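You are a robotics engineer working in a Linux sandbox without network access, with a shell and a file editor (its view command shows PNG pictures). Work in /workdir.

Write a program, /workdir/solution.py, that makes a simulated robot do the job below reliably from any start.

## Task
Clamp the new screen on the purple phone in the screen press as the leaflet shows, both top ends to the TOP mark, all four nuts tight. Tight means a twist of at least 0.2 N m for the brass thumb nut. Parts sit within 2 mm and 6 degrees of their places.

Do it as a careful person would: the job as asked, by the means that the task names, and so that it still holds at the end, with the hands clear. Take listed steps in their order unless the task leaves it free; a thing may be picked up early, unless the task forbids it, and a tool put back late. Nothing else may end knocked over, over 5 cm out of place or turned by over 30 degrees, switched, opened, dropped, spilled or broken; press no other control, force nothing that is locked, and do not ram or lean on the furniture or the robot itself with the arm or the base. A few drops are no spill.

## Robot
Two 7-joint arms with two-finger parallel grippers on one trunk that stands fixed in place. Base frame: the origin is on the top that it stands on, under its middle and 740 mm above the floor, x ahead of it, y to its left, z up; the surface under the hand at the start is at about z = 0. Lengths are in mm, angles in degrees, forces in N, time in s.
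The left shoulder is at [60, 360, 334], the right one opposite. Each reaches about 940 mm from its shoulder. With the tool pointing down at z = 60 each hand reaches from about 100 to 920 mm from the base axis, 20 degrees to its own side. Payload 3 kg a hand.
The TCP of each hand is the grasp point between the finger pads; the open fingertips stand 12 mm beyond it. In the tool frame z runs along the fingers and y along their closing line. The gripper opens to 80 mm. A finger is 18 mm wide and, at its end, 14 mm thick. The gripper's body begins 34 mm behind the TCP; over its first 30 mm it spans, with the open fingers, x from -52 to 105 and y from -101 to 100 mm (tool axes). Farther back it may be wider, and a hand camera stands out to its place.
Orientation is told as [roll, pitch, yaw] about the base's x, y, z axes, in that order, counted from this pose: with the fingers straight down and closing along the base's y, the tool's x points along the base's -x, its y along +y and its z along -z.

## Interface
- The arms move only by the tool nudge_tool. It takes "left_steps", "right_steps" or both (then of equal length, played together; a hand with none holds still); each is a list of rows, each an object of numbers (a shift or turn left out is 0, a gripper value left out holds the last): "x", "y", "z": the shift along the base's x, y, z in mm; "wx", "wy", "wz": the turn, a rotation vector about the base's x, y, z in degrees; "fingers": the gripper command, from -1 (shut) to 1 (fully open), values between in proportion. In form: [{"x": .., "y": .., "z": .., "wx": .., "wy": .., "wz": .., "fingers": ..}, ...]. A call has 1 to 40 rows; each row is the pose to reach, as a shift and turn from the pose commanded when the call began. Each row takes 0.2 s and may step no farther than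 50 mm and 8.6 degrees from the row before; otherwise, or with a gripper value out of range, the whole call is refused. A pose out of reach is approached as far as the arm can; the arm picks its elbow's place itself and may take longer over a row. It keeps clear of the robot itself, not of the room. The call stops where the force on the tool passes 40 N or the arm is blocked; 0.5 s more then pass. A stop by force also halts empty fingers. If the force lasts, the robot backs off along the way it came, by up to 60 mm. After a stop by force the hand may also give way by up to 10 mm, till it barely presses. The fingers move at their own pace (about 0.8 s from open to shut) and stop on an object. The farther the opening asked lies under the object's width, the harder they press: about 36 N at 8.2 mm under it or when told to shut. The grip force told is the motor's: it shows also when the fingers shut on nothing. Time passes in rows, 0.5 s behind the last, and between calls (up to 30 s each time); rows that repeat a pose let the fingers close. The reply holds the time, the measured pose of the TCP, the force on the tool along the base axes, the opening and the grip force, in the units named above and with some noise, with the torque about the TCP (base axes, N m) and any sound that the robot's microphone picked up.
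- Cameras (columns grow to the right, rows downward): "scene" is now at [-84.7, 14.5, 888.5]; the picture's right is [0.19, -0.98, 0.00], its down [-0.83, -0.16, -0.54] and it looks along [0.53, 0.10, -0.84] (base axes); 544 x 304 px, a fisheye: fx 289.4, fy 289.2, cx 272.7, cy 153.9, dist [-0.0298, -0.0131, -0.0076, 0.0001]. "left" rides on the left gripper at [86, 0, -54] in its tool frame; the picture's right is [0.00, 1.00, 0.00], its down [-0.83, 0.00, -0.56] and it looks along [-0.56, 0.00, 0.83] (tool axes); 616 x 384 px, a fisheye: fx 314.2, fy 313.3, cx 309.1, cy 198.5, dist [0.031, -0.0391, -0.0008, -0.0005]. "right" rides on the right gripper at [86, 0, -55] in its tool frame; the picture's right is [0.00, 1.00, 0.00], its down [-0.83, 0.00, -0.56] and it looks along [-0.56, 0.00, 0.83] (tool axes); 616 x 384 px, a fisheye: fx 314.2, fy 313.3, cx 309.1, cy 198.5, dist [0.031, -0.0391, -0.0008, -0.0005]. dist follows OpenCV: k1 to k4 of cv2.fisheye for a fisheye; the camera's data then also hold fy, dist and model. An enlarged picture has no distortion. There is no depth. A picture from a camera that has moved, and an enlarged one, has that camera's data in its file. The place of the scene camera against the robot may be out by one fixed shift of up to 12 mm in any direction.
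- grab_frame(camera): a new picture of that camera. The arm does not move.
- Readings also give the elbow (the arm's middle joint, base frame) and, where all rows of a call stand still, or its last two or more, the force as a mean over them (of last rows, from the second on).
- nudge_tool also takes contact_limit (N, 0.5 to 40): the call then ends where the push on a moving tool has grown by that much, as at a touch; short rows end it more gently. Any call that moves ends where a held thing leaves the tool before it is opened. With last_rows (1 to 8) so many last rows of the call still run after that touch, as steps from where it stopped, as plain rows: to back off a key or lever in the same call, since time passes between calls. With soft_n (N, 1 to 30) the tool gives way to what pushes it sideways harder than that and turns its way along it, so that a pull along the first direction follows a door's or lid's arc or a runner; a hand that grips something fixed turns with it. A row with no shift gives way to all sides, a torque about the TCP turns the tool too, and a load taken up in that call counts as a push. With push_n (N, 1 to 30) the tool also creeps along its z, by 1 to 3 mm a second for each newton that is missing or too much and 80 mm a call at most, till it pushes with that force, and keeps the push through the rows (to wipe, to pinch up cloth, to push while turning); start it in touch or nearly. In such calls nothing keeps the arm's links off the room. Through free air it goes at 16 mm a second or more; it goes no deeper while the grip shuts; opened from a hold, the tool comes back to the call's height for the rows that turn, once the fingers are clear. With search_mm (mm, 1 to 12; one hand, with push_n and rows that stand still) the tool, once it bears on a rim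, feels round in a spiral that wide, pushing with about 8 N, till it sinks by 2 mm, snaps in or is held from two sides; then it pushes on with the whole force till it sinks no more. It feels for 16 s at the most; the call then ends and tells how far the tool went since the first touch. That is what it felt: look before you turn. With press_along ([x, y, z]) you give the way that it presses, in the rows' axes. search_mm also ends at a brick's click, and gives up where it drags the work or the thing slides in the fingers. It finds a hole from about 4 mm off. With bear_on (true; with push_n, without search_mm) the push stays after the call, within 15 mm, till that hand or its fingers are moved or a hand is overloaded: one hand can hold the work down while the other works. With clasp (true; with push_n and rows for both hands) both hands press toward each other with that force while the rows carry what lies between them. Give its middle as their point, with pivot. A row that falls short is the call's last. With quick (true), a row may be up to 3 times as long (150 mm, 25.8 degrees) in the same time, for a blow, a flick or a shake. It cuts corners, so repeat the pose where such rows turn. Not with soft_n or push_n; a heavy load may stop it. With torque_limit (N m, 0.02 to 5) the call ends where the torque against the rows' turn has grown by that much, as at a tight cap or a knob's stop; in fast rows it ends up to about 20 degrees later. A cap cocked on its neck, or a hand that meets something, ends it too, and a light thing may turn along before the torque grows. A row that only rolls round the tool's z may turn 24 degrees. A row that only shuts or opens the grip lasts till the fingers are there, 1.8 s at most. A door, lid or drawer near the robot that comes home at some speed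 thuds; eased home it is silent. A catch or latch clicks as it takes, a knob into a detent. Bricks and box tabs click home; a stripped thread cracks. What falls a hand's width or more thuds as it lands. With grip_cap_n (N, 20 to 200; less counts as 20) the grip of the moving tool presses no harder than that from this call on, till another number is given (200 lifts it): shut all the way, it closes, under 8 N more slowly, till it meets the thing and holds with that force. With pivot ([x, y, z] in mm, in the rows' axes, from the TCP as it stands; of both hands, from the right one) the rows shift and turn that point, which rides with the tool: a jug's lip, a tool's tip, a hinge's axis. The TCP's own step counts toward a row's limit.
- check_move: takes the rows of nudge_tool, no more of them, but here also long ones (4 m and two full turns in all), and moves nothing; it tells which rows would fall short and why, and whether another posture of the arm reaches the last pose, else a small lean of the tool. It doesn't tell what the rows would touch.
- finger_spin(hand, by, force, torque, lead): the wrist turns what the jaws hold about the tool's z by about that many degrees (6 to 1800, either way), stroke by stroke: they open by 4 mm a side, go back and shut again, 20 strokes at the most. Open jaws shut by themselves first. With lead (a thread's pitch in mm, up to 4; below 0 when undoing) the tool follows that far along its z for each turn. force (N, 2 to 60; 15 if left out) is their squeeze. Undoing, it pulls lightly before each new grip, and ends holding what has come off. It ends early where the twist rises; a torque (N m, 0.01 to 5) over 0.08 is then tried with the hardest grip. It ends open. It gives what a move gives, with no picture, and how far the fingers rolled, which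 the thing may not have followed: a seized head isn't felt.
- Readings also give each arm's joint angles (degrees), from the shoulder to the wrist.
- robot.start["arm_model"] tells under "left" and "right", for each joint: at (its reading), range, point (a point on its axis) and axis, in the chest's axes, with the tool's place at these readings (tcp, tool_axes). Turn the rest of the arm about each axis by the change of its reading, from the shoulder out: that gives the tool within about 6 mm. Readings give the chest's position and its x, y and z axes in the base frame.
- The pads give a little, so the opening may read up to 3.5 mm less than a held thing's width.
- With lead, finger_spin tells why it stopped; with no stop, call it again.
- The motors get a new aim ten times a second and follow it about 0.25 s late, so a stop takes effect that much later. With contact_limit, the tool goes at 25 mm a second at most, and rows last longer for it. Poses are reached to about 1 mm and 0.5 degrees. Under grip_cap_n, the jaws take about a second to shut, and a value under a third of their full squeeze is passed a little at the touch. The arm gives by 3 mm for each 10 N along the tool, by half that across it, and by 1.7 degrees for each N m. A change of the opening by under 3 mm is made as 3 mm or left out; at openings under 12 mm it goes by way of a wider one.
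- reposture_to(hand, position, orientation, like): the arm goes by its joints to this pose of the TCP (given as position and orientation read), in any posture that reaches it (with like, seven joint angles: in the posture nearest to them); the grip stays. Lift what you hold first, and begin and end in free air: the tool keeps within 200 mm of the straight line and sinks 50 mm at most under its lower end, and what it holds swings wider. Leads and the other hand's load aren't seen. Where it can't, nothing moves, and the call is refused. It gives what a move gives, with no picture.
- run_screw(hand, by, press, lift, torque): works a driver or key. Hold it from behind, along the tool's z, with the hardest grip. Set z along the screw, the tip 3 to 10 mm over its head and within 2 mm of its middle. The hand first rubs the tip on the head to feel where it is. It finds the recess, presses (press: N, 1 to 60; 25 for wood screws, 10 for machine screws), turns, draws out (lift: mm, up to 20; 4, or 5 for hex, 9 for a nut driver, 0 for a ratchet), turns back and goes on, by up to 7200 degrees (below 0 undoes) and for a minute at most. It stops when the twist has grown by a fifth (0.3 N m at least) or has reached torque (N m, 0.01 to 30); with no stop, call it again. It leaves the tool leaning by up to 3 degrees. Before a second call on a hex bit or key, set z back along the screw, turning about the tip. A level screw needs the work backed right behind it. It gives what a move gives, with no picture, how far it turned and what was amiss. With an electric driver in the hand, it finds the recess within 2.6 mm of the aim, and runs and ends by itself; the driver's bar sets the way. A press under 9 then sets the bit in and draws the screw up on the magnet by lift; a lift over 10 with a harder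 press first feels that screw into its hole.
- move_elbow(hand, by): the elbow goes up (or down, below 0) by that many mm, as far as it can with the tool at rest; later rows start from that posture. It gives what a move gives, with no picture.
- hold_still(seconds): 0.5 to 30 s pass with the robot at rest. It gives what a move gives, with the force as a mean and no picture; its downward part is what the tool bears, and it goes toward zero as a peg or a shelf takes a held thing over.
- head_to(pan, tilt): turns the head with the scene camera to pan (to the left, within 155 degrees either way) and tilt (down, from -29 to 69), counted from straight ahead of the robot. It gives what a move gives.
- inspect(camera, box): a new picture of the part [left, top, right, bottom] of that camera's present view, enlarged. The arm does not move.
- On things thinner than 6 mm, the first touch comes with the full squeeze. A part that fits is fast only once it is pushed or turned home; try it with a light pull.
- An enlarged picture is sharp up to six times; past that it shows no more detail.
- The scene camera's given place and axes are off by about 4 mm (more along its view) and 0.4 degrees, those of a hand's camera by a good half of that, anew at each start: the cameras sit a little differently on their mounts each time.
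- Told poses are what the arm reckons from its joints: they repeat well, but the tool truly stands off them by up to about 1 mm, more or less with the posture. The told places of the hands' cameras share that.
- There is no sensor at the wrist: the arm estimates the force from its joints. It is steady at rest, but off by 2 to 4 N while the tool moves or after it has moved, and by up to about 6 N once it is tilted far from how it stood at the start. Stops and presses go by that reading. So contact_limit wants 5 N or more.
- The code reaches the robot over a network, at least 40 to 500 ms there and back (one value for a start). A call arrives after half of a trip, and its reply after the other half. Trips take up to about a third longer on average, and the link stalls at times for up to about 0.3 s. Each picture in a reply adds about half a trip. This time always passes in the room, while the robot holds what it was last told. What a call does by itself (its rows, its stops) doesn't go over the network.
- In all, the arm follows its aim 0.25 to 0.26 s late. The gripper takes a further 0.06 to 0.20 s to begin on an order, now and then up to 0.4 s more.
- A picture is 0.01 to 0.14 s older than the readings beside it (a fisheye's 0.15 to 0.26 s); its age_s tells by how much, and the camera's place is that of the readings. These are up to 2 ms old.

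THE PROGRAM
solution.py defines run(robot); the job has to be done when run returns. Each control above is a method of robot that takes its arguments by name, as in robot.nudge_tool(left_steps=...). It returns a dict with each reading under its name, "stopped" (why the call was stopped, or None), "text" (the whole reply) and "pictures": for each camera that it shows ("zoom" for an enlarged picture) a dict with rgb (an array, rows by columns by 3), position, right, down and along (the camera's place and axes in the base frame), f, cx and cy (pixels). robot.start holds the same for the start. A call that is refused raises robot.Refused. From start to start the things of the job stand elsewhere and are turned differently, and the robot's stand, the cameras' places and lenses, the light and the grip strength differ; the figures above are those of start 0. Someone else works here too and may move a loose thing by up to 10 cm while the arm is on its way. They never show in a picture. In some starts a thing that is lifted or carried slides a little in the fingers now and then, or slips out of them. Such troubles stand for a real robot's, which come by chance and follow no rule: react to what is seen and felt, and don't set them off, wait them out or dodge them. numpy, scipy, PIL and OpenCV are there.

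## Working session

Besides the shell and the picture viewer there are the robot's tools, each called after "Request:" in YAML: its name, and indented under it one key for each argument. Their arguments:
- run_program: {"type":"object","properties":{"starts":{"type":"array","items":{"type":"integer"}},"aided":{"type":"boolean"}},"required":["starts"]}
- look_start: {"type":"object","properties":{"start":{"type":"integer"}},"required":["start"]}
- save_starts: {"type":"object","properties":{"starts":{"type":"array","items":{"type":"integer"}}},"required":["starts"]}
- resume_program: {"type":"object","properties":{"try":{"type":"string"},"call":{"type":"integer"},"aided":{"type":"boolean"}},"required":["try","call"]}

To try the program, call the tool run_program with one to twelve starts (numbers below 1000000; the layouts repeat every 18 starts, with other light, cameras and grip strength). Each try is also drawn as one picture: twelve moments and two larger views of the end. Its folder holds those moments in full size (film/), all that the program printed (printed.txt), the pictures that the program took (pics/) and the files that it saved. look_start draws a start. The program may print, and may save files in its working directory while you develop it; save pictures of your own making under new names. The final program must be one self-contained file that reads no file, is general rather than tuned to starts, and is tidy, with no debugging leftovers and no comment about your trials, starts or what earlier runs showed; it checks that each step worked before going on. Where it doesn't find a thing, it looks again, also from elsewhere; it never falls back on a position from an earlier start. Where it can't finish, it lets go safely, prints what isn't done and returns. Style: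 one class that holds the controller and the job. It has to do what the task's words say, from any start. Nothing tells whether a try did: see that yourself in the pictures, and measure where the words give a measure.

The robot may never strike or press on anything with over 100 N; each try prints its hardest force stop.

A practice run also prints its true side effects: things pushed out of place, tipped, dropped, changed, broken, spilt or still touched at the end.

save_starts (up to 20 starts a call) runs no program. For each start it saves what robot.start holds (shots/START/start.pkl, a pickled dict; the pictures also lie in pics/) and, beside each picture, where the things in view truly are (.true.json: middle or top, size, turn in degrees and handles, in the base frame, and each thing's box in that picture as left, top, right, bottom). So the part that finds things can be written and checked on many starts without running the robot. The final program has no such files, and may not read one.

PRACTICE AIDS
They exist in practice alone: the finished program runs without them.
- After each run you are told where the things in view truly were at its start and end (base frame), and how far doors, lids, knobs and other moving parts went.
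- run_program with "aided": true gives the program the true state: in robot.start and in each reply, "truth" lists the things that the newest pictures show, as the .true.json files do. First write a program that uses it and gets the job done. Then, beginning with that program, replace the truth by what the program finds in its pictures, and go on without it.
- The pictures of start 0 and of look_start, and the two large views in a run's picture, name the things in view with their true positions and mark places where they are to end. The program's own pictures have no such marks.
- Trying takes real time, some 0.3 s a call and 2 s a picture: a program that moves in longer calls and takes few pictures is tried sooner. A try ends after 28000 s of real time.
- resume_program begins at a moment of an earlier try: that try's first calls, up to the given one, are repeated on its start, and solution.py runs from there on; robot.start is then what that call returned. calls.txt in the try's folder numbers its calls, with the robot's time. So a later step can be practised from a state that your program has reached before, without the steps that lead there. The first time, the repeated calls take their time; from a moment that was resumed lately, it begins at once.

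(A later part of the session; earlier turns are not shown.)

```bash
cd /workdir && sed -n 430,850p job.py
```

```text
        self.lens['scene'] = make_camera(self.call('grab_frame', camera='scene')['pictures']['scene'])
        return [self.zoom('scene', np.array([290, y, 0]), 275) for y in (0, 260, -260)]

    def get_bearings(self):
        """Finds the press, the leaflet and the parts."""
        for self.hand in sorted(HANDS, key=lambda hand: -abs(self.tool(hand)[1, 3])):
            self.park()
        for pan in (0, 15, -15):
            cameras = self.overview(pan)
            found = [hit for camera in cameras for hit in detect(camera, 'press', *TABLE)]
            leaflet, score = locate(self.lens['scene'], 'leaflet', [shift(500) @ turn(z=yaw) for yaw in range(-12, 13, 3)],
                                    220, (20, 20, 1, .5, .5, 5))
            if found and score > SEEN:
                break
        else:
            raise RuntimeError('the press or the leaflet is not to be seen')
        seen = levelled(max(found, key=lambda hit: hit[1])[0])
        self.leaflet, self.press = leaflet, seen
        self.calibrate('right')
        self.press = self.mat = self.press_seen_by['right']
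        self.scene_error = self.press @ inverse(seen @ turn(z=180 * (self.press[:3, 0] @ seen[:3, 0] < 0)))
        cameras = [posed(camera, self.scene_error @ camera.pose) for camera in cameras]
        leaflet = moved(self.scene_error @ leaflet, -UP * self.scene_error[2, 3])
        self.leaflet = fit(cameras, 'leaflet', leaflet, 8, (20, 20, .5, .3, .3, 5))[0]
        for camera in cameras:
            self.take_stock(camera, *TABLE)
        return True

    def calibrate(self, hand):
        """Looks at the press from three sides, to measure it and how the hand's camera really sits."""
        self.use(hand)
        cameras, presses = [], []
        above = tool_pose(place_of(self.press) + (0, 0, 125))
        middle = self.arm_bearing(hand, above)[1]
        for twists in ((-85, -60, -40), (0, 15, -15), (85, 60, 40)):
            if not any(self.try_travel(moved(above, rotation=UP * (middle + twist)), 80) for twist in twists):
                continue
            camera = self.zoom(hand, place_of(self.press), 115)
            guesses = [shift(*self.press[:2, 3], BED_TOP + z) @ turn(z=heading(self.press[:3, 0]) + yaw)
                       for z in (-5, 0, 5) for yaw in (-2, 0, 2)]
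            press, score = locate(camera, 'press', guesses, 25, (10, 10, 10, 2, 2, 3), self.seated_solids())
            if score > SEEN:
                cameras.append(camera)
                presses.append(press)
        if len(cameras) < 2:
            raise RuntimeError('the %s hand does not see the press' % hand)
        error, press = hand_eye(cameras, presses, self.seated_solids())
        if not self.press_seen_by:
            press = press @ max((np.eye(4), turn(z=180)), key=lambda way: sum(map(lettering, cameras, presses @ way)))
        self.mount_error[hand], self.press_seen_by[hand] = error, press

    def use_calibrated(self, hand):
        if hand not in self.press_seen_by:
            self.calibrate(hand)
        self.use(hand)

    def occluders(self, near):
        fingers = finger_solids(self.tool(), self.opening()) if near else []
        return [leaflet_solid(self.leaflet), *ROBOT_FEET, *press_solids(self.press), *self.seated_solids(), *fingers]

    def take_stock(self, camera, centre, half):
        """Brings the list of loose parts up to date from a picture; returns those that it shows."""
        near = place_of(camera.pose)[2] < 500
        occluders = self.occluders(near)
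        for kind in ('phone', 'screen', 'pad', 'bar', 'nut', 'sleeve', 'washer'):
            if not self.wanted(kind):
                continue
            floors = functools.partial(self.floors, kind, near)
            bed = [box((-59, 59), (-26, 26), (-1, 0), 0, self.press)] * (kind in ('screen', 'washer'))
            carriers = press_solids(self.press)[:1] + self.seated_solids(COLOUR[kind]) * int(near)
            hits = detect(camera, kind, centre, half, floors, occluders + bed, carriers)
            for part in self.loose(kind) if near else ():
                place = place_of(part.pose)
                if in_view(camera, place, occluders):
                    part.score *= 0.7
                    if all(np.linalg.norm(place - place_of(pose)) > 4 or score < SURE for pose, score in hits):
                        hits.append(locate(camera, kind, [part.pose], 10, NEAR, occluders))
                        hits.append(find_part(camera, kind, place, 10, heading(part.pose[:3, 0]) + YAWS, floors(place), occluders))
            for pose, score in sorted(hits, key=lambda hit: hit[1]):
                if score > (SURE if near else SEEN):
                    self.note(kind, pose, score, camera)
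            occluders += [part_solid(kind, part.pose) for part in self.loose(kind) if kind not in ROUND or part.camera is camera]
        return [part for part in self.parts if part.camera is camera]

    def note(self, kind, pose, score, camera):
        """Enters a sighting in the list of parts, which keeps the surest of each kind."""
        near = place_of(camera.pose)[2] < 500
        pose, floors = in_order(camera, kind, pose, near), self.floors(kind, near, place_of(pose))
        pose = at_rest(camera, kind, pose, floors, self.supports(kind)) if near else on_floor(camera, kind, pose, floors, 25)
        twins = [part for part in self.parts if part.kind == kind and np.linalg.norm((part.pose - pose)[:2, 3]) < 13]
        if any(twin.seated or twin.score > score and not near for twin in twins):
            return
        for twin in twins:
            self.forget(twin)
        self.parts.append(SimpleNamespace(kind=kind, pose=pose, score=score + 0.1 * near, seated=False, camera=camera))
        for part in sorted(self.loose(kind), key=lambda part: -part.score)[self.wanted(kind):]:
            self.forget(part)
        if near and pose[2, 3] < RIB_TOP:  # no rib can be where a part lies that low
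            self.ribs = [rib for rib in self.ribs if distance(rib, place_of(pose)) > 4]
        if near and kind in RIBS and abs(height_span(kind, pose)[0] - RIB_TOP) < 0.1:
            (places, x, y), foot = RIBS[kind], moved(self.mat, (*(pose - self.mat)[:2, 3], -BED_TOP))
            self.laid_out[kind] = pose
            ribs = [box((along - x, along + x), (-y, y), (0, RIB_TOP), 0, foot) for along in places]
            self.ribs = [old for old in self.ribs if all(np.linalg.norm((old[0] - new[0])[:2, 3]) > 15 for new in ribs)] + ribs

    def wanted(self, kind):
        return sum(step[0] == kind for step in STEPS) - sum(part.kind == kind and part.seated for part in self.parts)

    def loose(self, kind):
        return [part for part in self.parts if part.kind == kind and not part.seated and part is not self.held]

    def forget(self, part):
        self.parts = [other for other in self.parts if other is not part]

    def viewpoints(self, hand, place, height, like=None):
        """Poses from which a hand's camera looks at a place, the easiest and clearest first."""
        found, spots = [], place + circle(8, 2, 6)[:, 0]
        around = [solid for solid in self.things() if 1 < distance(solid, place) < 90]
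        for yaw, (pitch, roll) in itertools.product(range(0, 360, 15), ((0, 0), (20, 0), (-20, 0), (0, 20), (0, -20), (40, 0))):
            pose = tool_pose(place, yaw, pitch, roll) @ shift(z=-height)
            strain = self.strain(hand, pose)
            if strain < 1:
                away = 0 if like is None else np.linalg.norm(rotation_between(like, pose)) / 90
                blocked = hidden(spots, place_of(pose @ self.mount[hand]), around).mean()
                found.append((strain ** 2 + strain ** 6 + away + np.hypot(pitch, roll) / 30 + 4 * blocked, pose))
        balls, solids = hand_balls(80), self.obstacles()
        return (pose for _, pose in sorted(found, key=lambda item: item[0]) if clearance([pose], balls, solids) > 8)

    def look_at(self, place, height, radius, like=None):
        """A picture of a place by the hand at work."""
        for pose in itertools.islice(self.viewpoints(self.hand, place, height, like), 0, 24, 3):
            if self.try_travel(pose, 80):
                return self.zoom(self.hand, place, radius)
        raise RuntimeError('the %s hand finds no place to look from' % self.hand)

    def examine(self, part, like):
        """Looks closely at a loose part and its neighbours; returns the part as it lies now."""
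        place, (height, radius) = place_of(part.pose), (95, 60) if part.kind in ROUND else (120, 90)
        camera = self.look_at(place, height, radius, moved(like, rotation=UP * 100 * self.troubles))
        for other in sorted(self.take_stock(camera, place, 1.3 * radius), key=lambda other: np.linalg.norm(place_of(other.pose) - place)):
            if other.kind == part.kind and np.linalg.norm(place_of(other.pose) - place) < 25:
                return other
        self.forget(part)
        self.look_around(place)
        raise RuntimeError('the %s is not where it was' % part.kind)

    def look_around(self, place):
        self.take_stock(self.look_at(place, 190, 150, self.tool()), place, 190)

    def easier_hand(self, place, turning=False):
        return min(HANDS, key=lambda hand: min(self.strain(hand, tool_pose(place, yaw), turning) for yaw in range(0, 360, 45))
                   + 0.3 * (hand != self.hand))

    def search(self, kind):
        """Looks for a kind of part from the head, and then from the hands, spot by spot."""
        for part in self.parts:
            part.score *= 0.8
        for pan in (0, -25, 25):
            for camera in self.overview(pan):
                self.take_stock(camera, *TABLE)
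            if self.loose(kind):
                return
        self.use_calibrated(self.easier_hand(place_of(self.press) + 100 * UP))
        self.look_for(kind, place_of(self.press), np.arange(0, 180, 6))
        for place in SPOTS:
            if not self.loose(kind):
                self.use_calibrated(self.easier_hand(place + 100 * UP))
                with contextlib.suppress(RuntimeError):
                    self.look_around(place)
        if not self.loose(kind):
            raise RuntimeError('no %s is to be found' % kind)

    # ------------------------------------------------------------------------------------- planning

    def room_for(self, kind, grasp, pose, solids):
        """The least gap that the hand has at a part, coming in open, shutting on it or lifting it."""
        tool, width = pose @ grasp, grip_width(kind, grasp)
        poses = [tool, raised(tool, 15), raised(tool, 40)] + [backed(tool, by) for by in (15, 40) if tool[2, 2] > -0.99]
        pads = grid(np.linspace(-9, 9, 5), (2 - width / 2, width / 2 - 2), [TIP], -0.5)
        return clearance(poses, hand_balls(width + 2 * JAW_GAP), solids) if clearance([tool], pads, solids) > 0.4 else 0

    def is_barred(self, hand, pose):
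        marks = (0, 0, -250), (0, 100, -50)
        return any(np.abs(apply(pose, marks) - apply(other, marks)).max() < 12 for other in self.barred[hand])

    def plans(self, part, options, direct=False, hands=HANDS):
        """The options (cost, grasp, where the part may be put) that a hand has room and reach for, the cheapest first."""
        solids, queue, order = self.obstacles(part), [], itertools.count()

        def offer(cost, check, *choice):
            if cost < np.inf:
                heapq.heappush(queue, (cost, next(order), check, choice))

        def effort(hand, pose, lift, turning=False):
            strain = max(self.strain(hand, pose, turning), self.strain(hand, raised(pose, lift)))
            return strain ** 2 if strain < 1 else np.inf

        def check_pick(cost, hand, grasp, targets):
            if self.held or not self.is_barred(hand, part.pose @ grasp):
                gap = 15 if self.held else self.room_for(part.kind, grasp, part.pose, solids)
                offer(cost + crowding(gap), choose_targets, hand, grasp, targets)

        def choose_targets(cost, hand, grasp, targets):
            for target in targets:
                twist = angle(target[:3, :3] @ grasp[:3, 0], part.pose[:3, :3] @ grasp[:3, 0])
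                offer(cost + effort(hand, target @ grasp, 70, direct and part.kind == 'nut') + twist / 2000, check_put, hand, grasp, target)

        def check_put(cost, hand, grasp, target):
            gap = self.room_for(part.kind, grasp, raised(target, max(overhang(part.kind, grasp, target) + 0.5, 1.5)), solids)
            offer(cost + crowding(gap), None, hand, grasp, target)

        for hand, (cost, grasp, targets) in itertools.product(hands, options):
            change = 0.4 * (hand != self.hand) + 0.4 * (hand not in self.press_seen_by)
            offer(cost + change + (0 if self.held else effort(hand, part.pose @ grasp, 45)), check_pick, hand, grasp, targets)
        while queue:
            cost, _, check, choice = heapq.heappop(queue)
            if check:
                check(cost, *choice)
                continue
            hand, grasp, target = choice
            if not self.is_barred(hand, target @ grasp) and (self.held or not self.is_barred(hand, part.pose @ grasp)):
                yield SimpleNamespace(cost=cost, part=part, hand=hand, grasp=grasp, target=target, direct=direct)

    def grasps(self, kind, pitches, offsets, on_edge=False):
        """(cost, grasp) for the ways to take a part from its upper side."""
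        height = SIZE[kind][1 if on_edge else 2]
        tips = (height - 7,) if on_edge else TIP_HEIGHT[kind]
        for (rank, tip), yaw, pitch, along in itertools.product(
                enumerate(tips), range(0, 360, 15 if kind in ROUND else 180), pitches, offsets):
            corner = 9 * np.sin(np.radians(abs(pitch))) * (kind != 'washer' or rank > 0)  # beside a rib it may hang lower
            z = tip - height / 2 + TIP * np.cos(np.radians(pitch)) + corner
            yield 0.8 * rank + abs(pitch) / 15 + abs(along) / 30, tool_pose((along, 0, z), yaw, pitch)

    def side_grasps(self, part):
        """(cost, grasp) for the ways to take a round part that does not stand upright, with the jaws level."""
        pose, floor = part.pose, self.underside(part)
        for spin, pitch, tip in itertools.product(range(0, 360, 30 if pose[2, 2] < -0.98 else 180), range(-50, 51, 4), (1.2, 3.5, 6.5)):
            tool = tool_pose(place_of(pose), heading(pose[:3, 1]) - 90 + spin, pitch)
            depth = (floor + tip + 9 * abs(tool[2, 0]) - pose[2, 3]) / -tool[2, 2] + TIP
            if depth < TIP - 2:
                yield abs(pitch) / 60 + tip - 1.2, inverse(pose) @ backed(tool, max(depth, 3))

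    def direct_plans(self, part, seat):
        """Plans by which the part goes straight to its seat."""
        kind, grasps = part.kind, []
        step = 30 if kind in ROUND else 360 if kind in MARKINGS else 180
        targets = [self.press @ seat @ turn(z=yaw) for yaw in range(0, 360, step)]
        if part.pose[2, 2] > 0.7:
            grasps = self.grasps(kind, *DIRECT_GRASPS[kind])
        elif kind == 'nut':
            grasps = [(cost + 5 + 3 * grasp[2, 2], grasp) for cost, grasp in self.side_grasps(part) if grasp[2, 2] < -0.25]
        return self.plans(part, [(cost, grasp, targets) for cost, grasp in grasps], True)

    def free_places(self, part, lean):
        """Poses in which a part may be set down in the open, leaning so (a turn in its own frame)."""
        solids = self.things(part) + self.ribs + peg_solids(self.mat) + ROBOT_FEET
        spots = apply(self.mat, list(itertools.product(range(-300, 301, 15), range(-180, 166, 15), [6 - BED_TOP])))
        room = np.min([distance(solid, spots) for solid in solids], 0)
        merit = np.minimum(room, 55) - 0.08 * np.linalg.norm(spots - (380, 0, 0), axis=1)
        edge, poses, used = distance(mat_solid(self.mat @ shift(z=5)), spots * (1, 1, 0) + UP * 6.5), [], []
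        merit[(room < SIZE[part.kind][1] / 2 + 10) | (edge > 0) & (edge < SIZE[part.kind][1] / 2 + 10)] = -np.inf
        for spot in spots[np.argsort(-merit)[:np.isfinite(merit).sum()]]:
            if len(used) < 6 and all(np.linalg.norm(spot - other) > 70 for other in used):
                floor = self.floor_at(spot)
                for yaw in range(0, 360, 30):
                    pose = shift(*spot[:2], floor - height_span(part.kind, lean)[0]) @ turn(z=yaw) @ lean
                    balls = part_balls(part.kind, pose)
                    inside = distance(mat_solid(self.mat), balls[:, :3] * (1, 1, 0) + UP * 1.5) < 0
                    if (inside == (floor > 0)).all() and clearance([np.eye(4)], balls, solids) > 8:
                        poses.append(pose)
                        used += [spot] * (not used or used[-1] is not spot)
        return poses

    def resting_places(self, part):
        """Poses in which a part may be laid flat and taken up again; a phone or a screen goes back on its ribs."""
        kind, solids, home = part.kind, self.obstacles(part), self.laid_out.get(part.kind)
        plain = [grasp for cost, grasp in self.grasps(kind, (0,), (0,)) if cost < 1][::2]
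        places = [home] if kind in MARKINGS and home is not None else []
        places = [home for home in places if clearance([home], part_balls(kind, np.eye(4)), self.things(part)) > 5]
        return [pose for pose in places + self.free_places(part, np.eye(4))
                if any(self.room_for(kind, grasp, pose, solids) > 0.4 for grasp in plain)]

    def tilting_options(self, part, lean, spots, offsets=(0,)):
        """(cost, grasp, targets) for the ways to take a round part by its side and set it down at the spots."""
        for (cost, grasp), offset in itertools.product(self.side_grasps(part), offsets) if spots else ():
            grasp = shift(z=offset) @ grasp
            spin = min((turn(z=way - heading(grasp[:3, 1])) for way in (90, -90)), key=lambda spin: (spots[0] @ spin @ grasp)[2, 2])
            if self.room_for(part.kind, grasp, spots[0] @ spin, [raised_solid(TABLE_TOP, -1.5)]) > 0:
                yield cost + lean / 10 + abs(offset) / 8, grasp, np.array(spots) @ spin

    def round_options(self, part):
        """Ways to set down a round part that does not stand upright: nearer to upright, or else as it lies in a handier place."""
        kind, pose, solids = part.kind, part.pose, self.obstacles(part)
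        tilt, floor = angle(pose[:3, 2], UP), self.underside(part)
        rests = [(90, 1)] if tilt > 130 else [(0, 1), (180, -1)] if kind == 'sleeve' else [(0, 1)]
        leans = (0, 5, 10, 15) if tilt > 130 else (0, 20, 35, 50) if kind == 'washer' else (0, 7, 14, 20)
        options = [option for (rest, way), lean in itertools.product(rests, leans)
                   for option in self.tilting_options(part, lean, self.free_places(part, turn(y=rest + way * lean)))]
        righting = [grasp for _, grasp, _ in sorted(options, key=lambda option: option[0])[:8]]

        def handy(spot):
            return any(min(self.strain(hand, spot @ grasp) for hand in HANDS) < 0.7 and self.room_for(kind, grasp, spot, solids) > 0.9
                       for grasp in righting)

        spots = [spot for spot in self.free_places(part, turn(y=tilt)) if np.linalg.norm((spot - pose)[:2, 3]) > 30]
        spots = list(filter(handy, spots)) or spots
        detour = 15 if handy(pose) else 5
        options += [(cost + detour, *rest) for cost, *rest in self.tilting_options(part, 0, spots, (0, 4, -4) if kind == 'sleeve' else (0,))]
        if kind == 'sleeve' or kind == 'nut' and abs(tilt - 90) < 10:  # by its ends
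            for way, pitch, aside in itertools.product((90, 270), (0, 15, -15, 30), (0, 4, -4)):
                tool = tool_pose((*pose[:2, 3], floor + 1.5 + TIP + 9 * abs(np.sin(np.radians(pitch)))), heading(pose[:3, 2]) + way, pitch)
                options.append((detour + abs(pitch) / 30 + abs(aside) / 8, inverse(pose) @ tool @ shift(x=aside), spots))
        return options

    def staging_plans(self, part):
        """Plans by which a part that lies badly is set down in the open, so that it comes to rest as it should."""
        kind, pose, options = part.kind, part.pose, []
        offsets = (0,) if kind in ROUND else (0, 22, -22, 44, -44) + (58, -58) * (kind == 'bar')
        if kind in ROUND and pose[2, 2] < 0.9:
            options = self.round_options(part)
        elif kind in ('bar', 'pad') and pose[2, 2] < 0.7:
            side = turn(x=90 * np.sign(pose[2, 1]))
            for roll in (34, 31):
                targets = [target for way in (1, -1) for target in self.free_places(part, side @ turn(x=way * roll))]
                options += [(cost + 34 - roll, inverse(side) @ grasp, targets)
                            for cost, grasp in self.grasps(kind, (0, 15, -15, 30), offsets, True)]
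        if pose[2, 2] > 0.7:
            targets = self.resting_places(part)
            options += [(cost, grasp, targets) for cost, grasp in self.grasps(kind, (0, 15, -15, 30, -30, 42, -42), offsets)]
        return self.plans(part, [(cost + 5, grasp, targets) for cost, grasp, targets in options])

    def plans_for(self, part, seat):
        yield from self.direct_plans(part, seat)
        yield from self.staging_plans(part)

    def feasible(self, plan):
        """Asks the robot whether the arm at work reaches the poses of a plan, and bars one that it does not."""
        pick, put = plan.part.pose @ plan.grasp, plan.target @ plan.grasp
        for pose, above in [(pick, hover(plan)[0])] * (not self.held) + [(put, raised(put, 70))]:
            down_and_up = self.between(above, pose, 25) + self.between(pose, raised(pose, 50), 25)
            if not any(self.in_reach(way + down_and_up) for way in itertools.islice(self.routes(above), 2)):
                self.barred[plan.hand].append(pose)
                return False
        return True

    # ------------------------------------------------------------------------------------- handling

    def sight_again(self, part):
        """Checks from just above a part that it still lies there, and measures it from both pictures."""
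        kind, free = part.kind, 0.02 if part.kind in ROUND else 1.5
        camera = self.zoom(self.hand, place_of(part.pose), 0.6 * SIZE[kind][0] + 20)
        hiding = finger_solids(self.tool(), self.opening()) + self.things(part)
        pose, _ = fit([part.camera, camera], kind, part.pose, 3.5, (3, 3, 3, free, free, free), hiding)
        if fit([camera], kind, pose, 1.5, (1, 1, .3, .1, .1, .3), hiding)[1] < 0.45 < shown_share(camera, kind, pose, hiding):
            raise RuntimeError('the %s has moved' % kind)
        part.pose = at_rest(part.camera, kind, pose, self.floors(kind, True, place_of(pose)), self.supports(kind))
        return part.pose

    def pick(self, plan):
        part, (above, near, top) = plan.part, hover(plan)
        self.travel(above, grip_width(part.kind, plan.grasp) + 2 * JAW_GAP, [near], part.pose @ plan.grasp)
        pose = self.sight_again(part) @ plan.grasp
        overlap = height_span(part.kind, part.pose)[1] - apply(pose, (0, 0, TIP))[2]
        deeper = 1.5 * (part.kind in THIN and clearance([backed(pose, -1.5)], hand_balls(round(self.opening())), self.supports(part.kind)) < -0.3)
        if self.feel_down(backed(pose, -deeper), 2) - deeper > max(2, overlap - 8.5):
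            self.snags += [box((-7, 7), side * (self.opening() / 2 + np.array([3, 12])), (TIP, TIP + 2), 0, self.tool()) for side in (-1, 1)]
            raise RuntimeError('a finger met something beside the ' + part.kind)
        self.snags, self.dragged = [], []
        for _ in range(3):  # fingertips that rub on the mat may be stopped on their way
            if not self.set_fingers(0, grip_cap_n=22 if part.kind in ('screen', 'pad') else 200):
                break
        self.held, self.grasp = part, inverse(part.pose) @ self.tool()
        self.check_grip()
        over_studs = BED_TOP + STUD_TOP + 8 - height_span(part.kind, part.pose)[0]
        rise = max(top + 10, over_studs * self.at_press(part, SIZE[part.kind][0] / 3))
        out = moved(pose, self.way_out())
        self.play(self.between(pose, out, 10) + self.between(out, raised(out, rise - (out - pose)[2, 3]), 10))

    def way_out(self):
        """The first stretch of a lift: straight up, unless the held part would catch under one in the press."""
        def gap(way, solids):
            return min(clearance([moved(self.tool(), way * share) for share in (0.25, 0.5, 0.75, 1)], self.moving_balls(), solids), 3)

        over = [part_solid(part.kind, part.pose) for part in self.parts if part.seated and part.pose[2, 3] > self.held.pose[2, 3] + 5]
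        leans = (25, 45, 65) if gap(30 * UP, over) < 1 else ()
        ways = [30 * (turn(z=yaw) @ turn(y=lean))[:3, 2] for lean in leans for yaw in range(0, 360, 30)]
        return max([30 * UP, *ways], key=lambda way: gap(way, self.things()) + way[2] / 20)

    def drag_out(self, part):
        """Draws a part that the fingers cannot get round toward the open, with the shut fingertips pressed on it."""
        kind, solids, body = part.kind, self.obstacles(part), part_balls(part.kind, raised(part.pose, 1.5))
        flat = moved(levelled(part.pose), UP * (self.underside(part) + SIZE[kind][2] / 2 + 3 - part.pose[2, 3]))
        grasps = [grasp for cost, grasp in self.grasps(kind, (0,), (0,)) if cost == 0][:12:2]

        def merit(way):
            spot = moved(flat, way)
            room = max(self.room_for(kind, grasp, spot, solids) for grasp in grasps)
            strain = min(self.strain(hand, spot @ grasp) for hand in HANDS for grasp in grasps)
            jam = min(clearance([shift(*way * share) for share in np.linspace(0.1, 1, 10)], body, solids), 0)
            tried = sum(angle(way, old) < 40 for old in self.dragged)
            return min(room, 2.5) - 4 * max(strain - 0.8, 0) + 2 * jam - np.linalg.norm(way) / 30 - 6 * tried

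        ways = [turn(z=direction)[:3, 0] * length for direction in range(0, 360, 15) for length in (14, 28, 50)]
        holds = [(0, 5), (0, 13)] if kind in ROUND else [(0, 5), (40, 5), (-40, 5)]
        for way, (along, ahead) in itertools.product(sorted(ways, key=merit, reverse=True)[:24], holds):
            spot = apply(part.pose, (along, 0, 0)) + ahead * unit(way)
            spot[2] = (body[:, 2] + body[:, 3])[np.linalg.norm((body[:, :3] - spot)[:, :2], axis=1) < 14].max() - 1.5
            steps = [shift(*way * share) for share in np.linspace(0, 1, int(np.linalg.norm(way) / 2))]
            for pitch, yaw in itertools.product((0, 25, -25) if ahead < 9 else (0,), range(0, 360, 15)):
                pose = tool_pose(spot, yaw, pitch) @ shift(9 * np.sign(pitch), 0, -TIP)
                path = [raised(pose, 20)] + [step @ pose for step in steps[::3]]
                if (max(self.strain(self.hand, on_way) for on_way in path[::2]) < 0.9 and clearance(path, hand_balls(0), solids) > 1
                        and self.try_travel(raised(pose, 55), 0, [raised(pose, 22)])):
                    self.dragged.append(way)
                    self.feel_down(raised(pose, -8), 1.5, 6)
                    self.follow([step @ self.aim[self.hand] for step in steps], push_n=7, press_along=[0, 0, -1])
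                    self.aim[self.hand], part.pose = self.tool(), moved(part.pose, way / 2)
                    return self.back_out()
        raise RuntimeError('there is no way to take the ' + kind)

    def grips(self):
```

```bash
cd /workdir && sed -n 850,1180p job.py; cat devtail.py
```

```text
    def grips(self):
        return -5 < self.opening() - grip_width(self.held.kind, self.grasp) < 2

    def check_grip(self):
        if not self.grips():
            raise RuntimeError('the %s is not in the fingers' % self.held.kind)

    def sight_in_hand(self, camera):
        """Measures how the held part sits in the fingers."""
        kind, frame = {'pad': 'squeezed pad'}.get(self.held.kind, self.held.kind), self.tool() @ DOWN
        camera, fingers = posed(camera, inverse(frame) @ camera.pose), finger_solids(DOWN, self.opening())
        expected, rolls = DOWN @ inverse(self.grasp), (0, -8, 8) if kind == 'washer' else (0,)  # only a washer may sit askew
        poses = [moved(expected, UP * z, (roll, pitch, 0))
                 for z, pitch, roll in itertools.product((3, 0, -2, -4, -6, -8), (0, -4, 4, -9, 9, -16, 16), rolls)]
        pose, score = fit([camera], kind, expected, 2, (4, 2, 3, .2, .4 if kind in ROUND else 3, 1), fingers)
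        slid, better = locate(camera, kind, poses, 12, (4, 2, 3, max(1, *rolls), 6, 1), fingers, 6)
        if max(score, better) < SEEN:
            raise RuntimeError('the %s is not to be seen in the fingers' % kind)
        if better > score + 0.08:
            pose = moved(slid, rotation=-rotation_between(expected, slid) * (1, 0, 0))
        if kind in ROUND:  # its distance is the least sure: within that doubt it is taken not to have slid sideways
            sight = unit(place_of(pose) - place_of(camera.pose))
            pose = moved(pose, sight * np.clip((expected[0, 3] - pose[0, 3]) / sight[0], -2.5, 2.5))
        self.grasp = inverse(pose) @ DOWN

    def look_ahead(self):
        """A picture of what lies at the fingers and before them."""
        return self.zoom(self.hand, apply(self.tool(), (0, 0, 25)), 110)

    def sight_press(self, camera, reach=30):
        """The press, as this picture shows it; where it has moved, the records follow."""
        known, hiding = self.press_seen_by[self.hand], finger_solids(self.tool(), self.opening())
        hiding += [part_solid(part.kind, self.tool() @ inverse(self.grasp) if part is self.held else part.pose)
                   for part in self.parts if not part.seated]
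        for model in ['press'] + ['loaded press'] * (not self.wanted('bar')):
            press, score = fit([camera], model, known, 2.5, (1.5, 1.5, 1, .2, .2, .4), hiding + self.seated_solids())
            if score > 0.6:
                break
        else:
            poses = [moved(known, rotation=UP * yaw) for yaw in np.arange(-10, 11) * reach / 30]
            found, _ = locate(camera, model, poses, reach, (5, 5, 1, .2, .2, 2), hiding)
            loads = [(found @ inverse(known) @ pose, *shape) for pose, *shape in self.seated_solids()]
            press, score = max((press, score), fit([camera], model, found, 2, (2, 2, 1, .2, .2, 1), hiding + loads),
                               key=lambda result: result[1])
        if score < 0.4:
            self.press_lost = True
            raise RuntimeError('the press is not where it was')
        self.press_lost = False
        change = moved(levelled(press), UP * (known - press)[2, 3]) @ inverse(known)
        if np.abs(change @ known @ shift(52, 38) - known @ shift(52, 38))[:2, 3].max() > 1.5 or np.abs(press - known)[:2, 3].max() > 1.5:
            self.press = change @ self.press
            self.press_seen_by = {hand: change @ pose for hand, pose in self.press_seen_by.items()}
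            for part in self.parts:
                part.pose = change @ part.pose if part.seated else part.pose
        return press

    def seat_part(self, seat):
        """Lowers the held part to its seat."""
        kind = self.held.kind
        underside = seat[2, 3] - SIZE[kind][2] / 2
        entry = max((STUD_TOP if kind in BORE else GUIDE_TOP) - underside, 0)
        goal = self.press_seen_by[self.hand] @ seat @ self.grasp
        above = raised(goal, STUD_TOP + 12 - underside)
        self.travel(above, then=self.between(above, raised(goal, entry + 12), 10), bound_for=goal)
        for _ in range(4):
            self.check_grip()
            camera = self.look_ahead()
            self.sight_in_hand(camera if kind not in ROUND else self.zoom(self.hand, apply(self.tool(), (0, 0, 10)), 30))
            target = self.sight_press(camera) @ seat
            self.unsure = True
            self.check_washer(camera, target)
            self.glide(raised(target @ self.grasp, entry + 12))
            if self.lower(target):
                return
            self.glide(raised(self.aim[self.hand], (target @ self.grasp - self.tool())[2, 3] + entry + 12), 10)
        raise RuntimeError('the %s does not go down to its seat' % kind)

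    def check_washer(self, camera, target):
        """Before a nut covers a washer: makes sure that no mishap has taken that off its stud."""
        hiding = [*finger_solids(self.tool(), self.opening()), *press_solids(self.press)[1:],
                  part_solid(self.held.kind, self.tool() @ inverse(self.grasp))]
        for part in self.parts:
            if part.kind == 'washer' and part.seated and part.score < 1 and np.linalg.norm((part.pose - target)[:2, 3]) < 10:
                pose, score = fit([camera], 'washer', raised(target, (part.pose - target)[2, 3]), 1.5, (1, 1, 1, .1, .1, .1), hiding)
                score *= min(1, 0.3 + colour_share(camera, 'washer', pose, hiding))
                if score < 0.4 and shown_share(camera, 'washer', pose, hiding) > 0.5:
                    self.forget(part)
                    raise RuntimeError('a washer is not to be seen on its stud')

    def lower(self, target):
        """Feels the held part down to its seat; returns whether it is home."""
        kind, goal = self.held.kind, target @ self.grasp
        home = goal[2, 3] + max(overhang(kind, self.grasp, target), 0)  # the fingertips may land first
        for attempt in range(4):
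            self.feel_down(moved(goal, UP * (home - goal[2, 3] - 1.5)), 1.5, 12 if attempt else 8)
            self.check_grip()
            gap = self.tool()[2, 3] - home
            rise = self.rise_of_top_end() if kind in MARKINGS else 0
            if abs(rise) > 2:  # that end is caught on the guides
                goal = moved(goal, -np.sign(rise) * 1.1 * target[:3, 0] * (attempt % 2 == 0))
                self.play([moved(goal, UP * (self.tool()[2, 3] - goal[2, 3] + 2))])
                continue
            if gap < (1.6 if kind in BORE else 2.5):
                return True
            self.follow([self.aim[self.hand]], push_n=8, search_mm=3 if kind in BORE else 2, press_along=[0, 0, -1])
            self.aim[self.hand] = self.tool()
            goal = moved(goal, (*(self.tool() - goal)[:2, 3], 0))
            if kind in BORE and self.tool()[2, 3] < home + 2.3:
                return True
            if self.tool()[2, 3] > home + gap - 1.5:
                break
        return False

    def rise_of_top_end(self):
        """How much higher the held part's top end is than its other end."""
        self.sight_in_hand(self.zoom(self.hand, apply(self.tool(), (0, 0, 12)), 110))
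        return (self.tool() @ inverse(self.grasp))[2, 0] * SIZE[self.held.kind][0]

    def set_down(self, target):
        goal = target @ self.grasp
        top = TRAVEL_FLOOR + 10
        self.travel(raised(goal, top), then=self.between(raised(goal, top), raised(goal, 14), 10), bound_for=goal)
        self.feel_down(raised(goal, -1), 1.5, 6)
        self.let_go()

    def let_go(self):
        self.set_fingers(grip_width(self.held.kind, self.grasp) + 2 * JAW_GAP)
        self.held.pose, self.held = self.tool() @ inverse(self.grasp), None
        self.back_out()

    def back_out(self):
        clear = backed(self.aim[self.hand], 25)
        self.play(self.between(self.aim[self.hand], clear, 7) + self.between(clear, raised(clear, max(95 - clear[2, 3], 1)), 15))

    def unwind(self):
        """Rolls the open hand back from near the end of the wrist's range."""
        excess = HANDS[self.hand] * (self.joints()[6] + 45)
        if abs(excess) > 90:
            self.play([self.aim[self.hand] @ turn(z=roll) for roll in np.linspace(0, 0.6 * excess, 14)[1:]])

    def spin(self, seat, height):
        """Turns the nut between the fingers, which stands that high over its seat; returns whether it has become tight."""
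        for _ in range(6):
            if not self.held:
                place = apply(self.sight_press(self.look_ahead()) @ seat, (0, 0, height + NUT_GRIP))
                self.feel_down(tool_pose(place, yaw_and_lean(self.tool())[0]), 2)
            self.held = None
            reply = self.call('finger_spin', hand=self.hand, by=720, force=15, torque=TORQUE, lead=PITCH)
            self.aim[self.hand] = self.tool()
            if self.opening() < SIZE['nut'][0] + 2 * JAW_GAP:
                self.set_fingers(SIZE['nut'][0] + 3 * JAW_GAP)
            self.unwind()
            height = max(height - reply.get('fingers rolled', 0) / 360 * PITCH, 0)
            if reply['stopped']:
                break
        self.back_out()
        return 'torque asked' in (reply['stopped'] or '')

    def sight_seat(self, kind, seat, others, aside=0):
        """How a part lies against its seat (None where there is none), past the other seated parts."""
        like = moved(self.tool(), rotation=UP * aside)
        camera = self.look_at(place_of(self.press @ seat), 85 if kind in ROUND else 115, 110, like)
        target = self.sight_press(camera) @ seat
        if kind in ROUND:
            camera = self.zoom(self.hand, place_of(target), 50)
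        hiding = press_solids(self.press)[1:] + [part_solid(part.kind, part.pose) for part in others]
        pose, score = max((fit([camera], kind, raised(target, z), 2.5, (2, 2, 2, 3, 3, 3), hiding)
                           for z in ((0, 3, 6) if kind == 'nut' else (0,))), key=lambda result: result[1])
        if score * min(1, 0.3 + colour_share(camera, kind, pose, hiding)) > SURE:
            return inverse(target) @ top_end_first(camera, kind, pose)

    def confirm(self, kind, seat, aside=0):
        """Looks whether a part sits in a seat, and enters it in the list if so."""
        error = self.sight_seat(kind, seat, [part for part in self.parts if part.seated], aside)
        if error is None or angle(error[:3, 2], UP) > 5 or abs(heading(error[:3, 0])) > 3.5:
            return False
        if np.linalg.norm(error[:2, 3]) > (1.4 if kind == 'pad' else 2.5) or abs(error[2, 3] - 0.25) > 2.75 + THREAD_RUN * (kind == 'nut'):
            return False
        pose = self.press @ seat
        self.parts = [part for part in self.parts if part.kind != kind or np.linalg.norm((part.pose - pose)[:2, 3]) > 13]
        self.parts.append(SimpleNamespace(kind=kind, pose=pose, score=1, seated=True, camera=None))
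        self.unsure = False
        return True

    def fetch(self, kind, seat):
        """Picks up a part of a kind and returns the plan for it, or draws one into the open."""
        if not self.loose(kind):
            self.search(kind)
        parts = [part for part in self.loose(kind) if self.at_press(part, 15)] or self.loose(kind)
        plans = [plan for part in parts for plan in itertools.islice(self.direct_plans(part, seat), 1)]
        plans = plans or [plan for part in parts for plan in itertools.islice(self.staging_plans(part), 1)]
        plan = min(plans, key=lambda plan: plan.cost - 3 * plan.part.score, default=None)
        part = plan.part if plan else max(parts, key=lambda part: part.score)
        hand = plan.hand if plan else self.easier_hand(place_of(part.pose) + 100 * UP)
        for _ in range(3):
            self.use_calibrated(hand)
            part = self.examine(part, plan.part.pose @ plan.grasp if plan else self.tool())
            plan = next((plan for plan in itertools.islice(self.plans_for(part, seat), 30)
                         if plan.hand != hand or self.feasible(plan)), None)
            if not plan:
                break
            if plan.hand == hand:
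                self.pick(plan)
                return plan
            hand = plan.hand
        self.snags, self.barred = [], {hand: [] for hand in HANDS}
        self.drag_out(part)

    def install(self, kind, seat):
        """Takes a part one stage on toward its seat."""
        if self.unsure and self.hand and self.confirm(kind, seat, 90):
            return
        self.unsure = False
        plan = self.fetch(kind, seat)
        if plan and not plan.direct:
            self.set_down(plan.target)
        elif plan:
            seat = inverse(self.press) @ plan.target
            self.seat_part(raised(seat, THREAD_RUN * (kind == 'nut')))
            if kind == 'nut' and plan.grasp[2, 2] < -0.98:
                plan.part.pose = plan.target
                self.spin(seat, THREAD_RUN)
            else:
                self.let_go()
            if not self.confirm(kind, seat):
                raise RuntimeError('the %s is not seen to sit in its place' % kind)

    def is_taken(self, seat):
        return any(part.seated and np.linalg.norm(place_of(part.pose - self.press @ seat)) < 2 for part in self.parts)

    def fill(self, seat):
        """Works on the first step of the leaflet that is open; returns whether the seat is taken now."""
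        self.install(*next(step for step in STEPS if not self.is_taken(step[1])))
        return self.is_taken(seat)

    def tighten(self, seat):
        """Tries a nut once more; returns whether it is down and tight."""
        place = place_of(self.press @ seat)
        others = [part for part in self.parts if part.seated and np.linalg.norm(place_of(part.pose) - place) > 1]
        self.use_calibrated(self.easier_hand(place + NUT_GRIP * UP, True))
        before = self.sight_seat('nut', seat, others)
        if before is None:
            raise RuntimeError('a nut is not to be seen on its stud')
        height = before[2, 3] * (before[2, 3] > 1.5)
        over = tool_pose(apply(self.press_seen_by[self.hand] @ seat, (0, 0, 30 + NUT_GRIP)))
        over = moved(over, rotation=UP * self.arm_bearing(self.hand, over)[1])
        self.travel(over, 40, [raised(over, -10)])
        return self.spin(seat, height) and height == 0

    def comb(self, camera, kind, centre, yaws):
        """Tries a kind of part at every spot round a place, where its colour may not tell it from what it lies on."""
        step, occluders = 28 if kind in ROUND else 50, self.occluders(True)
        for offset in sorted(itertools.product(range(-4, 5), range(-4, 5), [0]), key=np.linalg.norm):
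            place = centre + step * np.array(offset)
            if len(self.loose(kind)) < self.wanted(kind) and distance(press_solids(self.press)[0], place * (1, 1, 0)) < 20:
                pose, score = find_part(camera, kind, place, step / 2 + 2, yaws, self.floors(kind, True, place), occluders)
                if score > 0.75:
                    self.note(kind, pose, score, camera)

    def look_for(self, kind, place, yaws):
        """Looks from up to three sides for a part that is missing from the list."""
        place = np.r_[place[:2], self.floors(kind, True, place)[-1] + 5]
        for aside in (0, 120, 120):
            camera = self.look_at(place, 150, 150, moved(self.tool(), rotation=UP * aside))
            self.take_stock(camera, place, 190)
            self.comb(camera, kind, place, yaws)
            if len(self.loose(kind)) == self.wanted(kind):
                break

    def recover(self):
        """Empties the hand after a mishap and brings it up."""
        if self.hand is None:
            return
        self.aim[self.hand], dropped = self.tool(), None
        for part in self.parts:
            part.score *= 0.95
        if self.held and not self.grips():
            dropped, self.held, self.barred[self.hand] = self.held, None, []
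            dropped.pose = self.tool() @ inverse(self.grasp)
            self.set_fingers(self.opening() + 2 * JAW_GAP)
        start = self.tool()
        for clear in (raised(start, max(125 - start[2, 3], 5)), backed(start, 50), moved(start, (30, 0, 50))):
            if self.in_reach(self.between(start, clear, 8)):
                self.glide(clear, 8)
                break
        if not any(map(self.in_reach, itertools.islice(self.routes(self.gate()), 3))):  # the arm has wound itself up
            self.follow(self.between(self.tool(), raised(self.tool(), max(250 - self.tool()[2, 3], 1)), 10))
            self.repose(self.gate(), AT_EASE)
        if dropped:
            self.unsure |= self.at_press(dropped, 20)
            self.forget(dropped)
            self.look_for(dropped.kind, place_of(dropped.pose), heading(dropped.pose[:3, 0]) + np.arange(-30, 31, 5))
        elif self.held:
            plans = self.plans(self.held, [(0, self.grasp, self.resting_places(self.held))], hands=[self.hand])
            plan = next(filter(self.feasible, itertools.islice(plans, 10)), None)
            self.set_down(plan.target if plan else self.held.pose)
        if self.press_lost:
            self.sight_press(self.look_at(place_of(self.press), 200, 200), 110)

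    def persist(self, action, *arguments):
        """Repeats an action till it reports success; returns whether it did."""
        troubled, self.troubles = False, 0
        for _ in range(TRIES):
            try:
                if troubled:
                    self.recover()
                troubled = False
                if action(*arguments):
                    return True
            except (RuntimeError, ValueError, self.robot.Refused) as trouble:
                print(trouble)
                troubled, self.troubles = True, self.troubles + 1
        return False

    def agenda(self):
        return ([('find the press and the parts', self.get_bearings)]
                + [('fit the ' + kind, self.fill, seat) for kind, seat in STEPS]
                + [('tighten the nut', self.tighten, seat) for kind, seat in STEPS if kind == 'nut'])

    def run(self):
        agenda = self.agenda()
        while agenda and self.persist(*agenda[0][1:]):
            agenda.pop(0)
        for action in [self.recover] * bool(agenda) + [self.park]:
            self.persist(lambda: action() or True)
        undone = ['%s (%d)' % (task, len(list(items))) for task, items in itertools.groupby(item[0] for item in agenda)]
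        print('Not done: ' + ', '.join(undone) if undone else 'The screen is clamped and all four nuts are tight.')


def run(robot):
    ScreenClamping(robot).run()
import sys, time as _t, pickle as _pk, traceback as _tb
np.set_printoptions(suppress=True,precision=2,linewidth=200)
_print=print
def print(*a,**k):
    if 'file' not in k:
        _print('PRINT',*a,file=_LOG,flush=True)
        if not str(a[0]).startswith(('Not','The','calls')): return
    _print(*[str(x)[:70] for x in a] if 'file' not in k else a,**k)
_LOG=open('log.txt','w')
def log(*a): print(*a,file=_LOG,flush=True)
def desc(p): return '%s yaw %.1f tilt %.1f'%(place_of(p),heading(p[:3,0]),angle(p[:3,2],UP))
def tdesc(p): y,l=yaw_and_lean(p); return '%s yaw %.1f lean %s'%(place_of(p),y,l[:2])
def err(a,b): return 'd%s r%s'%(place_of(a)-place_of(b),rotation_between(b,a))
_N={'calls':0,'pics':0}
C=ScreenClamping
def wrapm(name,before=None,after=None):
    f=getattr(C,name)
    def g(self,*a,**k):
        if before: before(self,*a,**k)
        t=_t.process_time()
        r=f(self,*a,**k)
        if after: after(self,r,_t.process_time()-t,*a,**k)
        return r
    setattr(C,name,g)
_P={}
def _watch(s):
    for t in s.reading.get('truth',[]):
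        if 'press base' in t['name'] or 'phone body' in t['name'] and t['centre'][2]==21:
            c=np.array(t['centre'][:2])
            if np.abs(c-_P.setdefault('c',c)).max()>1.5: log('PRINT-ish PRESS MOVED',_P['c'],c); _P['c']=c
def _call(self,r,dt,control,**k):
    _N['calls']+=1; h=self.hand
    if control in('inspect','grab_frame'):
        _N['pics']+=1; _watch(self); log('   #%d %s %s'%(_N['calls'],control,k)); return
    if h and h+'_position' in r:
        o={a:b for a,b in k.items() if 'steps' not in a and control in('nudge_tool',)}
        log('   #%d t%.0f %s %s %s p%s o%s F%s w%.1f g%.0f el%s q7=%.0f q4=%.0f q3=%.0f%s'%(_N['calls'],r['time'],control,h[0],o or '',r[h+'_position'],r[h+'_orientation'],r[h+'_ft_force'],r[h+'_grip_width'],r[h+'_grasp_force'],[round(v) for v in r[h+'_elbow']],r[h+'_joint angles'][6],r[h+'_joint angles'][3],r[h+'_joint angles'][2],' STOP '+r['stopped'].replace('the force on the tool','F')[:90] if r['stopped'] else ''))
        extra=[l for l in r['text'].split('\n') if not l.startswith(('time','left_','right_','chest','head pan'))]
        extra=[l for l in extra if "joints allow" not in l and not l.startswith(('stops so far','stopped in row'))]
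        if extra: log('      TEXT',extra)
wrapm('call',after=_call)
def _reach(self,r,dt,poses):
    _N['calls']+=1
    if not r: log('   #%d out of reach'%_N['calls'],tdesc(poses[-1]),self.robot_text)
_cm=None
def _truth(self,kind,place):
    T=[t for t in self.reading.get('truth',[]) if {'phone':'body'}.get(kind,kind) in t['name'].split()[-1]]
    if not T: return ''
    t=min(T,key=lambda t:np.linalg.norm(np.array(t['centre'])-place)); return ' TRUE %s yaw %s tilt %s'%(t['centre'],t['yaw'],t['tilt'])
wrapm('in_reach',after=_reach)
wrapm('calibrate',after=lambda s,r,dt,h:log('CAL',h,err(s.mount_error[h],np.eye(4)),desc(s.press_seen_by[h]),'%.1fs'%dt))
wrapm('take_stock',after=lambda s,r,dt,*a:log('STOCK %.1fs'%dt,*['\n     %s %s %.2f'%(p.kind,desc(p.pose),p.score)+_truth(s,p.kind,place_of(p.pose)) for p in r]))
wrapm('feasible',after=lambda s,ok,dt,r:log('PLAN',ok,r.part.kind,'direct' if r.direct else 'staging',r.hand,'cost %.2f pick %s put %s'%(r.cost,tdesc(r.part.pose@r.grasp),tdesc(r.target@r.grasp))))
_G={}
wrapm('sight_in_hand',before=lambda s,c:_G.update(g=s.grasp),after=lambda s,r,dt,c:log('INHAND',s.held.kind,err(DOWN@inverse(s.grasp),DOWN@inverse(_G['g'])),'now',desc(DOWN@inverse(s.grasp))))
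wrapm('sight_press',after=lambda s,r,dt,c,*a:log('PRESS',err(r,s.press_seen_by[s.hand])))
wrapm('feel_down',after=lambda s,r,dt,g,*a,**k:log('FELT',err(s.tool(),g)))
_fit=fit
def fit(cams,kind,pose,reach,spread,occ=()):
    r=_fit(cams,kind,pose,reach,spread,occ)
    import sys
    who=sys._getframe(1).f_code.co_name
    if who not in('locate','sight_seat','<genexpr>'): log('  fit',who,kind,'%.2f'%r[1],err(r[0],pose))
    return r
def _save(self,tag):
    st={k:v for k,v in vars(self).items() if k not in('robot','reading')}
    st['lens']={n:SimpleNamespace(**{**vars(c),'image':np.zeros(c.image.shape[:2]+(0,))}) for n,c in self.lens.items()}
    for p in st['parts']: p.camera=None
    _pk.dump(st,open('state_%d.pkl'%_N['calls'],'wb')); log('=====',tag,'call',_N['calls'])
wrapm('persist',before=lambda s,a,*r:_save(s,'%s %s'%('g' if a.__name__=='fill' else a.__name__,[y for x in r for y in ([k for k,q in STEPS if q is x][0],x[:2,3])])))
wrapm('recover',before=lambda s:_save(s,'recover'))
wrapm('sight_seat',after=lambda s,r,dt,k,*a:log('SEAT',k,None if r is None else err(r,np.eye(4))))
wrapm('note',after=lambda s,r,dt,k,p,sc,c:sys._getframe(2).f_code.co_name=='comb' and log('DROPPED',k,desc(p),sc,_truth(s,k,place_of(p))))
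class _Robot:
    def __init__(s,r): s._r=r; s.start=r.start; s.Refused=r.Refused
    def __getattr__(s,n):
        f=getattr(s._r,n)
        if n!='check_move': return f
        def g(**k):
            r=f(**k); C.robot_text=r['text'][:250]; return r
        return g
wrapm('drag_out',before=lambda s,p:log('PRINT-ish DRAG',p.kind,desc(p.pose)),after=lambda s,r,dt,p:log('DRAGGED',desc(p.pose),'%.1fs'%dt))
wrapm('comb',after=lambda s,r,dt,*a:log('COMB %.1fs'%dt))
RESUME=None
SKIP=0
_agenda=C.agenda
C.agenda=lambda s:_agenda(s)[SKIP:]
def job(j): j.run()
def run(robot):
    robot=_Robot(robot); t0=_t.time()
    try:
        if RESUME:
            j=C.__new__(C); vars(j).update(_pk.loads(RESUME)); j.robot,j.reading=robot,dict(robot.start)
        else: j=C(robot)
        job(j)
    except Exception:
        log(_tb.format_exc()); _print(_tb.format_exc()[-150:])
    print('calls',_N,'cpu %.0f real %.0f'%(_t.process_time(),_t.time()-t0))
```

```bash
cd /workdir && cat t67.py; echo ------; cat t68.py; echo ------; cat t35.py; echo -----; cat t66.py; grep -n "loaded press" vis.py geo.py
```

```text
import glob,re,numpy as np,sys
for f in sorted(glob.glob('runs/%s_start*/log.txt'%sys.argv[1])):
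    L=open(f).read().split('\n'); out=[]; S=[]
    for i,l in enumerate(L):
        if l.startswith('PRESS'):
            k=i-1; sc=[]
            while L[k].startswith('  fit sight_press'): sc.insert(0,float(re.search(r' (\d\.\d\d) d',L[k]).group(1))); k-=1
            S.append(max(sc))
            if len(sc)>1: out.append('L%d:%s'%(i+1,'/'.join('%.2f'%s for s in sc).replace('0.','.')))
    print(f.split('/')[1],'n=%d med %.2f'%(len(S),np.median(S)),' '.join(out))
------
from t35 import *
import sys
from job import *
def state_before(run,call):
    ns=[int(f.split('_')[-1][:-4]) for f in glob.glob(run+'/state_*.pkl')]
    return max(n for n in ns if n<call)
def near_call(run,line):
    L=open(run+'/log.txt').read().split('\n')
    for l in L[line::-1]:
        m=re.match(r"   #(\d+) inspect",l)
        if m: return int(m.group(1))
if __name__=='__main__':
  ims=[]
  for a in sys.argv[2:]:
    s,line=a.split(':'); run='runs/%s_start%s'%(sys.argv[1],s); n=near_call(run,int(line)-1)
    j,c=setup(run,state_before(run,n),n)
    hid=finger_solids(j.tool(),j.opening())+j.seated_solids()
    im=draw(c,[('loaded press',j.press_seen_by[j.hand])],hid)
    im=np.clip(im*(110/im.mean()),0,255).astype(np.uint8); im=cv2.resize(im,(640,640)); cv2.putText(im,'%s #%d'%(a,n),(5,20),0,.7,(0,0,255),2); ims.append(im)
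  while len(ims)%2: ims.append(ims[0]*0)
  cv2.imwrite('v/a.png',np.vstack([np.hstack(ims[i:i+2]) for i in range(0,len(ims),2)]))
------
from t23 import *
import sys
def setup(run,st,call):
    j=state('%s/state_%d.pkl'%(run,st))
    L=open(run+'/log.txt').read().split('\n')
    i=[k for k,l in enumerate(L) if l.startswith('   #%d inspect'%call)][0]
    hand=re.search(r"'camera': '(\w+)'",L[i]).group(1)
    l=[l for l in L[:i] if ' p[' in l][-1]
    p,o=[eval(x) for x in re.search(r'p(\[.*?\]) o(\[.*?\])',l).groups()]
    w=float(re.search(r' w([\d.]+)',l).group(1))
    j.hand=hand; j.reading={hand+'_position':p,hand+'_orientation':o,hand+'_grip_width':w}
    c=cam(pic_of(run,call)); c=posed(c,c.pose@j.mount_error[hand])
    return j,c
if __name__=='__main__':
    run='runs/022_start14'
    ims=[]
    for call in (74,77,91):
        j,c=setup(run,68,call); part=j.held; j.held=None; j.forget(part)
        occ=j.occluders(True)
        place=np.array([265,43,30.])
        for off in ((0,0,0),(0,50,0)):
            fl=j.floors('screen',True,place+off)
            pose,score=find_part(c,'screen',place+off,27,-90+np.arange(-30,31,5),fl,occ)
            print(call,fl,desc(pose),score)
        pose=shift(270,77,29)@turn(z=-90)@turn(y=3)
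        pose,score=fit([c],'screen',pose,3,NEAR,occ); print('   from truth',desc(pose),score,colour_share(c,'screen',pose,occ))
        ims.append(draw(c,[('screen',pose)],occ))
    cv2.imwrite('v/a.png',np.hstack([cv2.resize(i,(600,600)) for i in ims]))
-----
import glob,re,numpy as np,sys
np.set_printoptions(suppress=True,precision=1,linewidth=200)
for f in sorted(glob.glob('runs/%s_start*/log.txt'%sys.argv[1])):
    L=open(f).read().split('\n'); P=[]; out=[]
    for i,l in enumerate(L):
        m=re.search(r'#(\d+) t\d+ (\w+) (\w) .*?p(\[.*?\]) o(\[.*?\]) F(\[.*?\]) w([\d.]+)',l)
        if m:
            p=np.array(eval(m.group(4)))
            if m.group(2)=='finger_spin':
                rolled=re.search(r'rolled: ([\d.]+)',L[i+1]).group(1)
                first=P[-1][1]<27
                st=l.split('STOP')[1][:22] if 'STOP' in l else ''
                out.append(('\n   %s '%m.group(3) if first else '')+'%s %s%s'%((p-P[-1][0])[:2],rolled.split('.')[0],'T' if 'torque asked' in l or 'twist' in l and 'reach' in l else st))
            P.append((p,float(m.group(7))))
    print(f.split('/')[1],' | '.join(out))
vis.py:116:    if kind == 'loaded press':  # with its bars on
vis.py:136:EDGES = {kind: edge_model(kind) for kind in (*SIZE, 'press', 'loaded press', 'leaflet')}
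```

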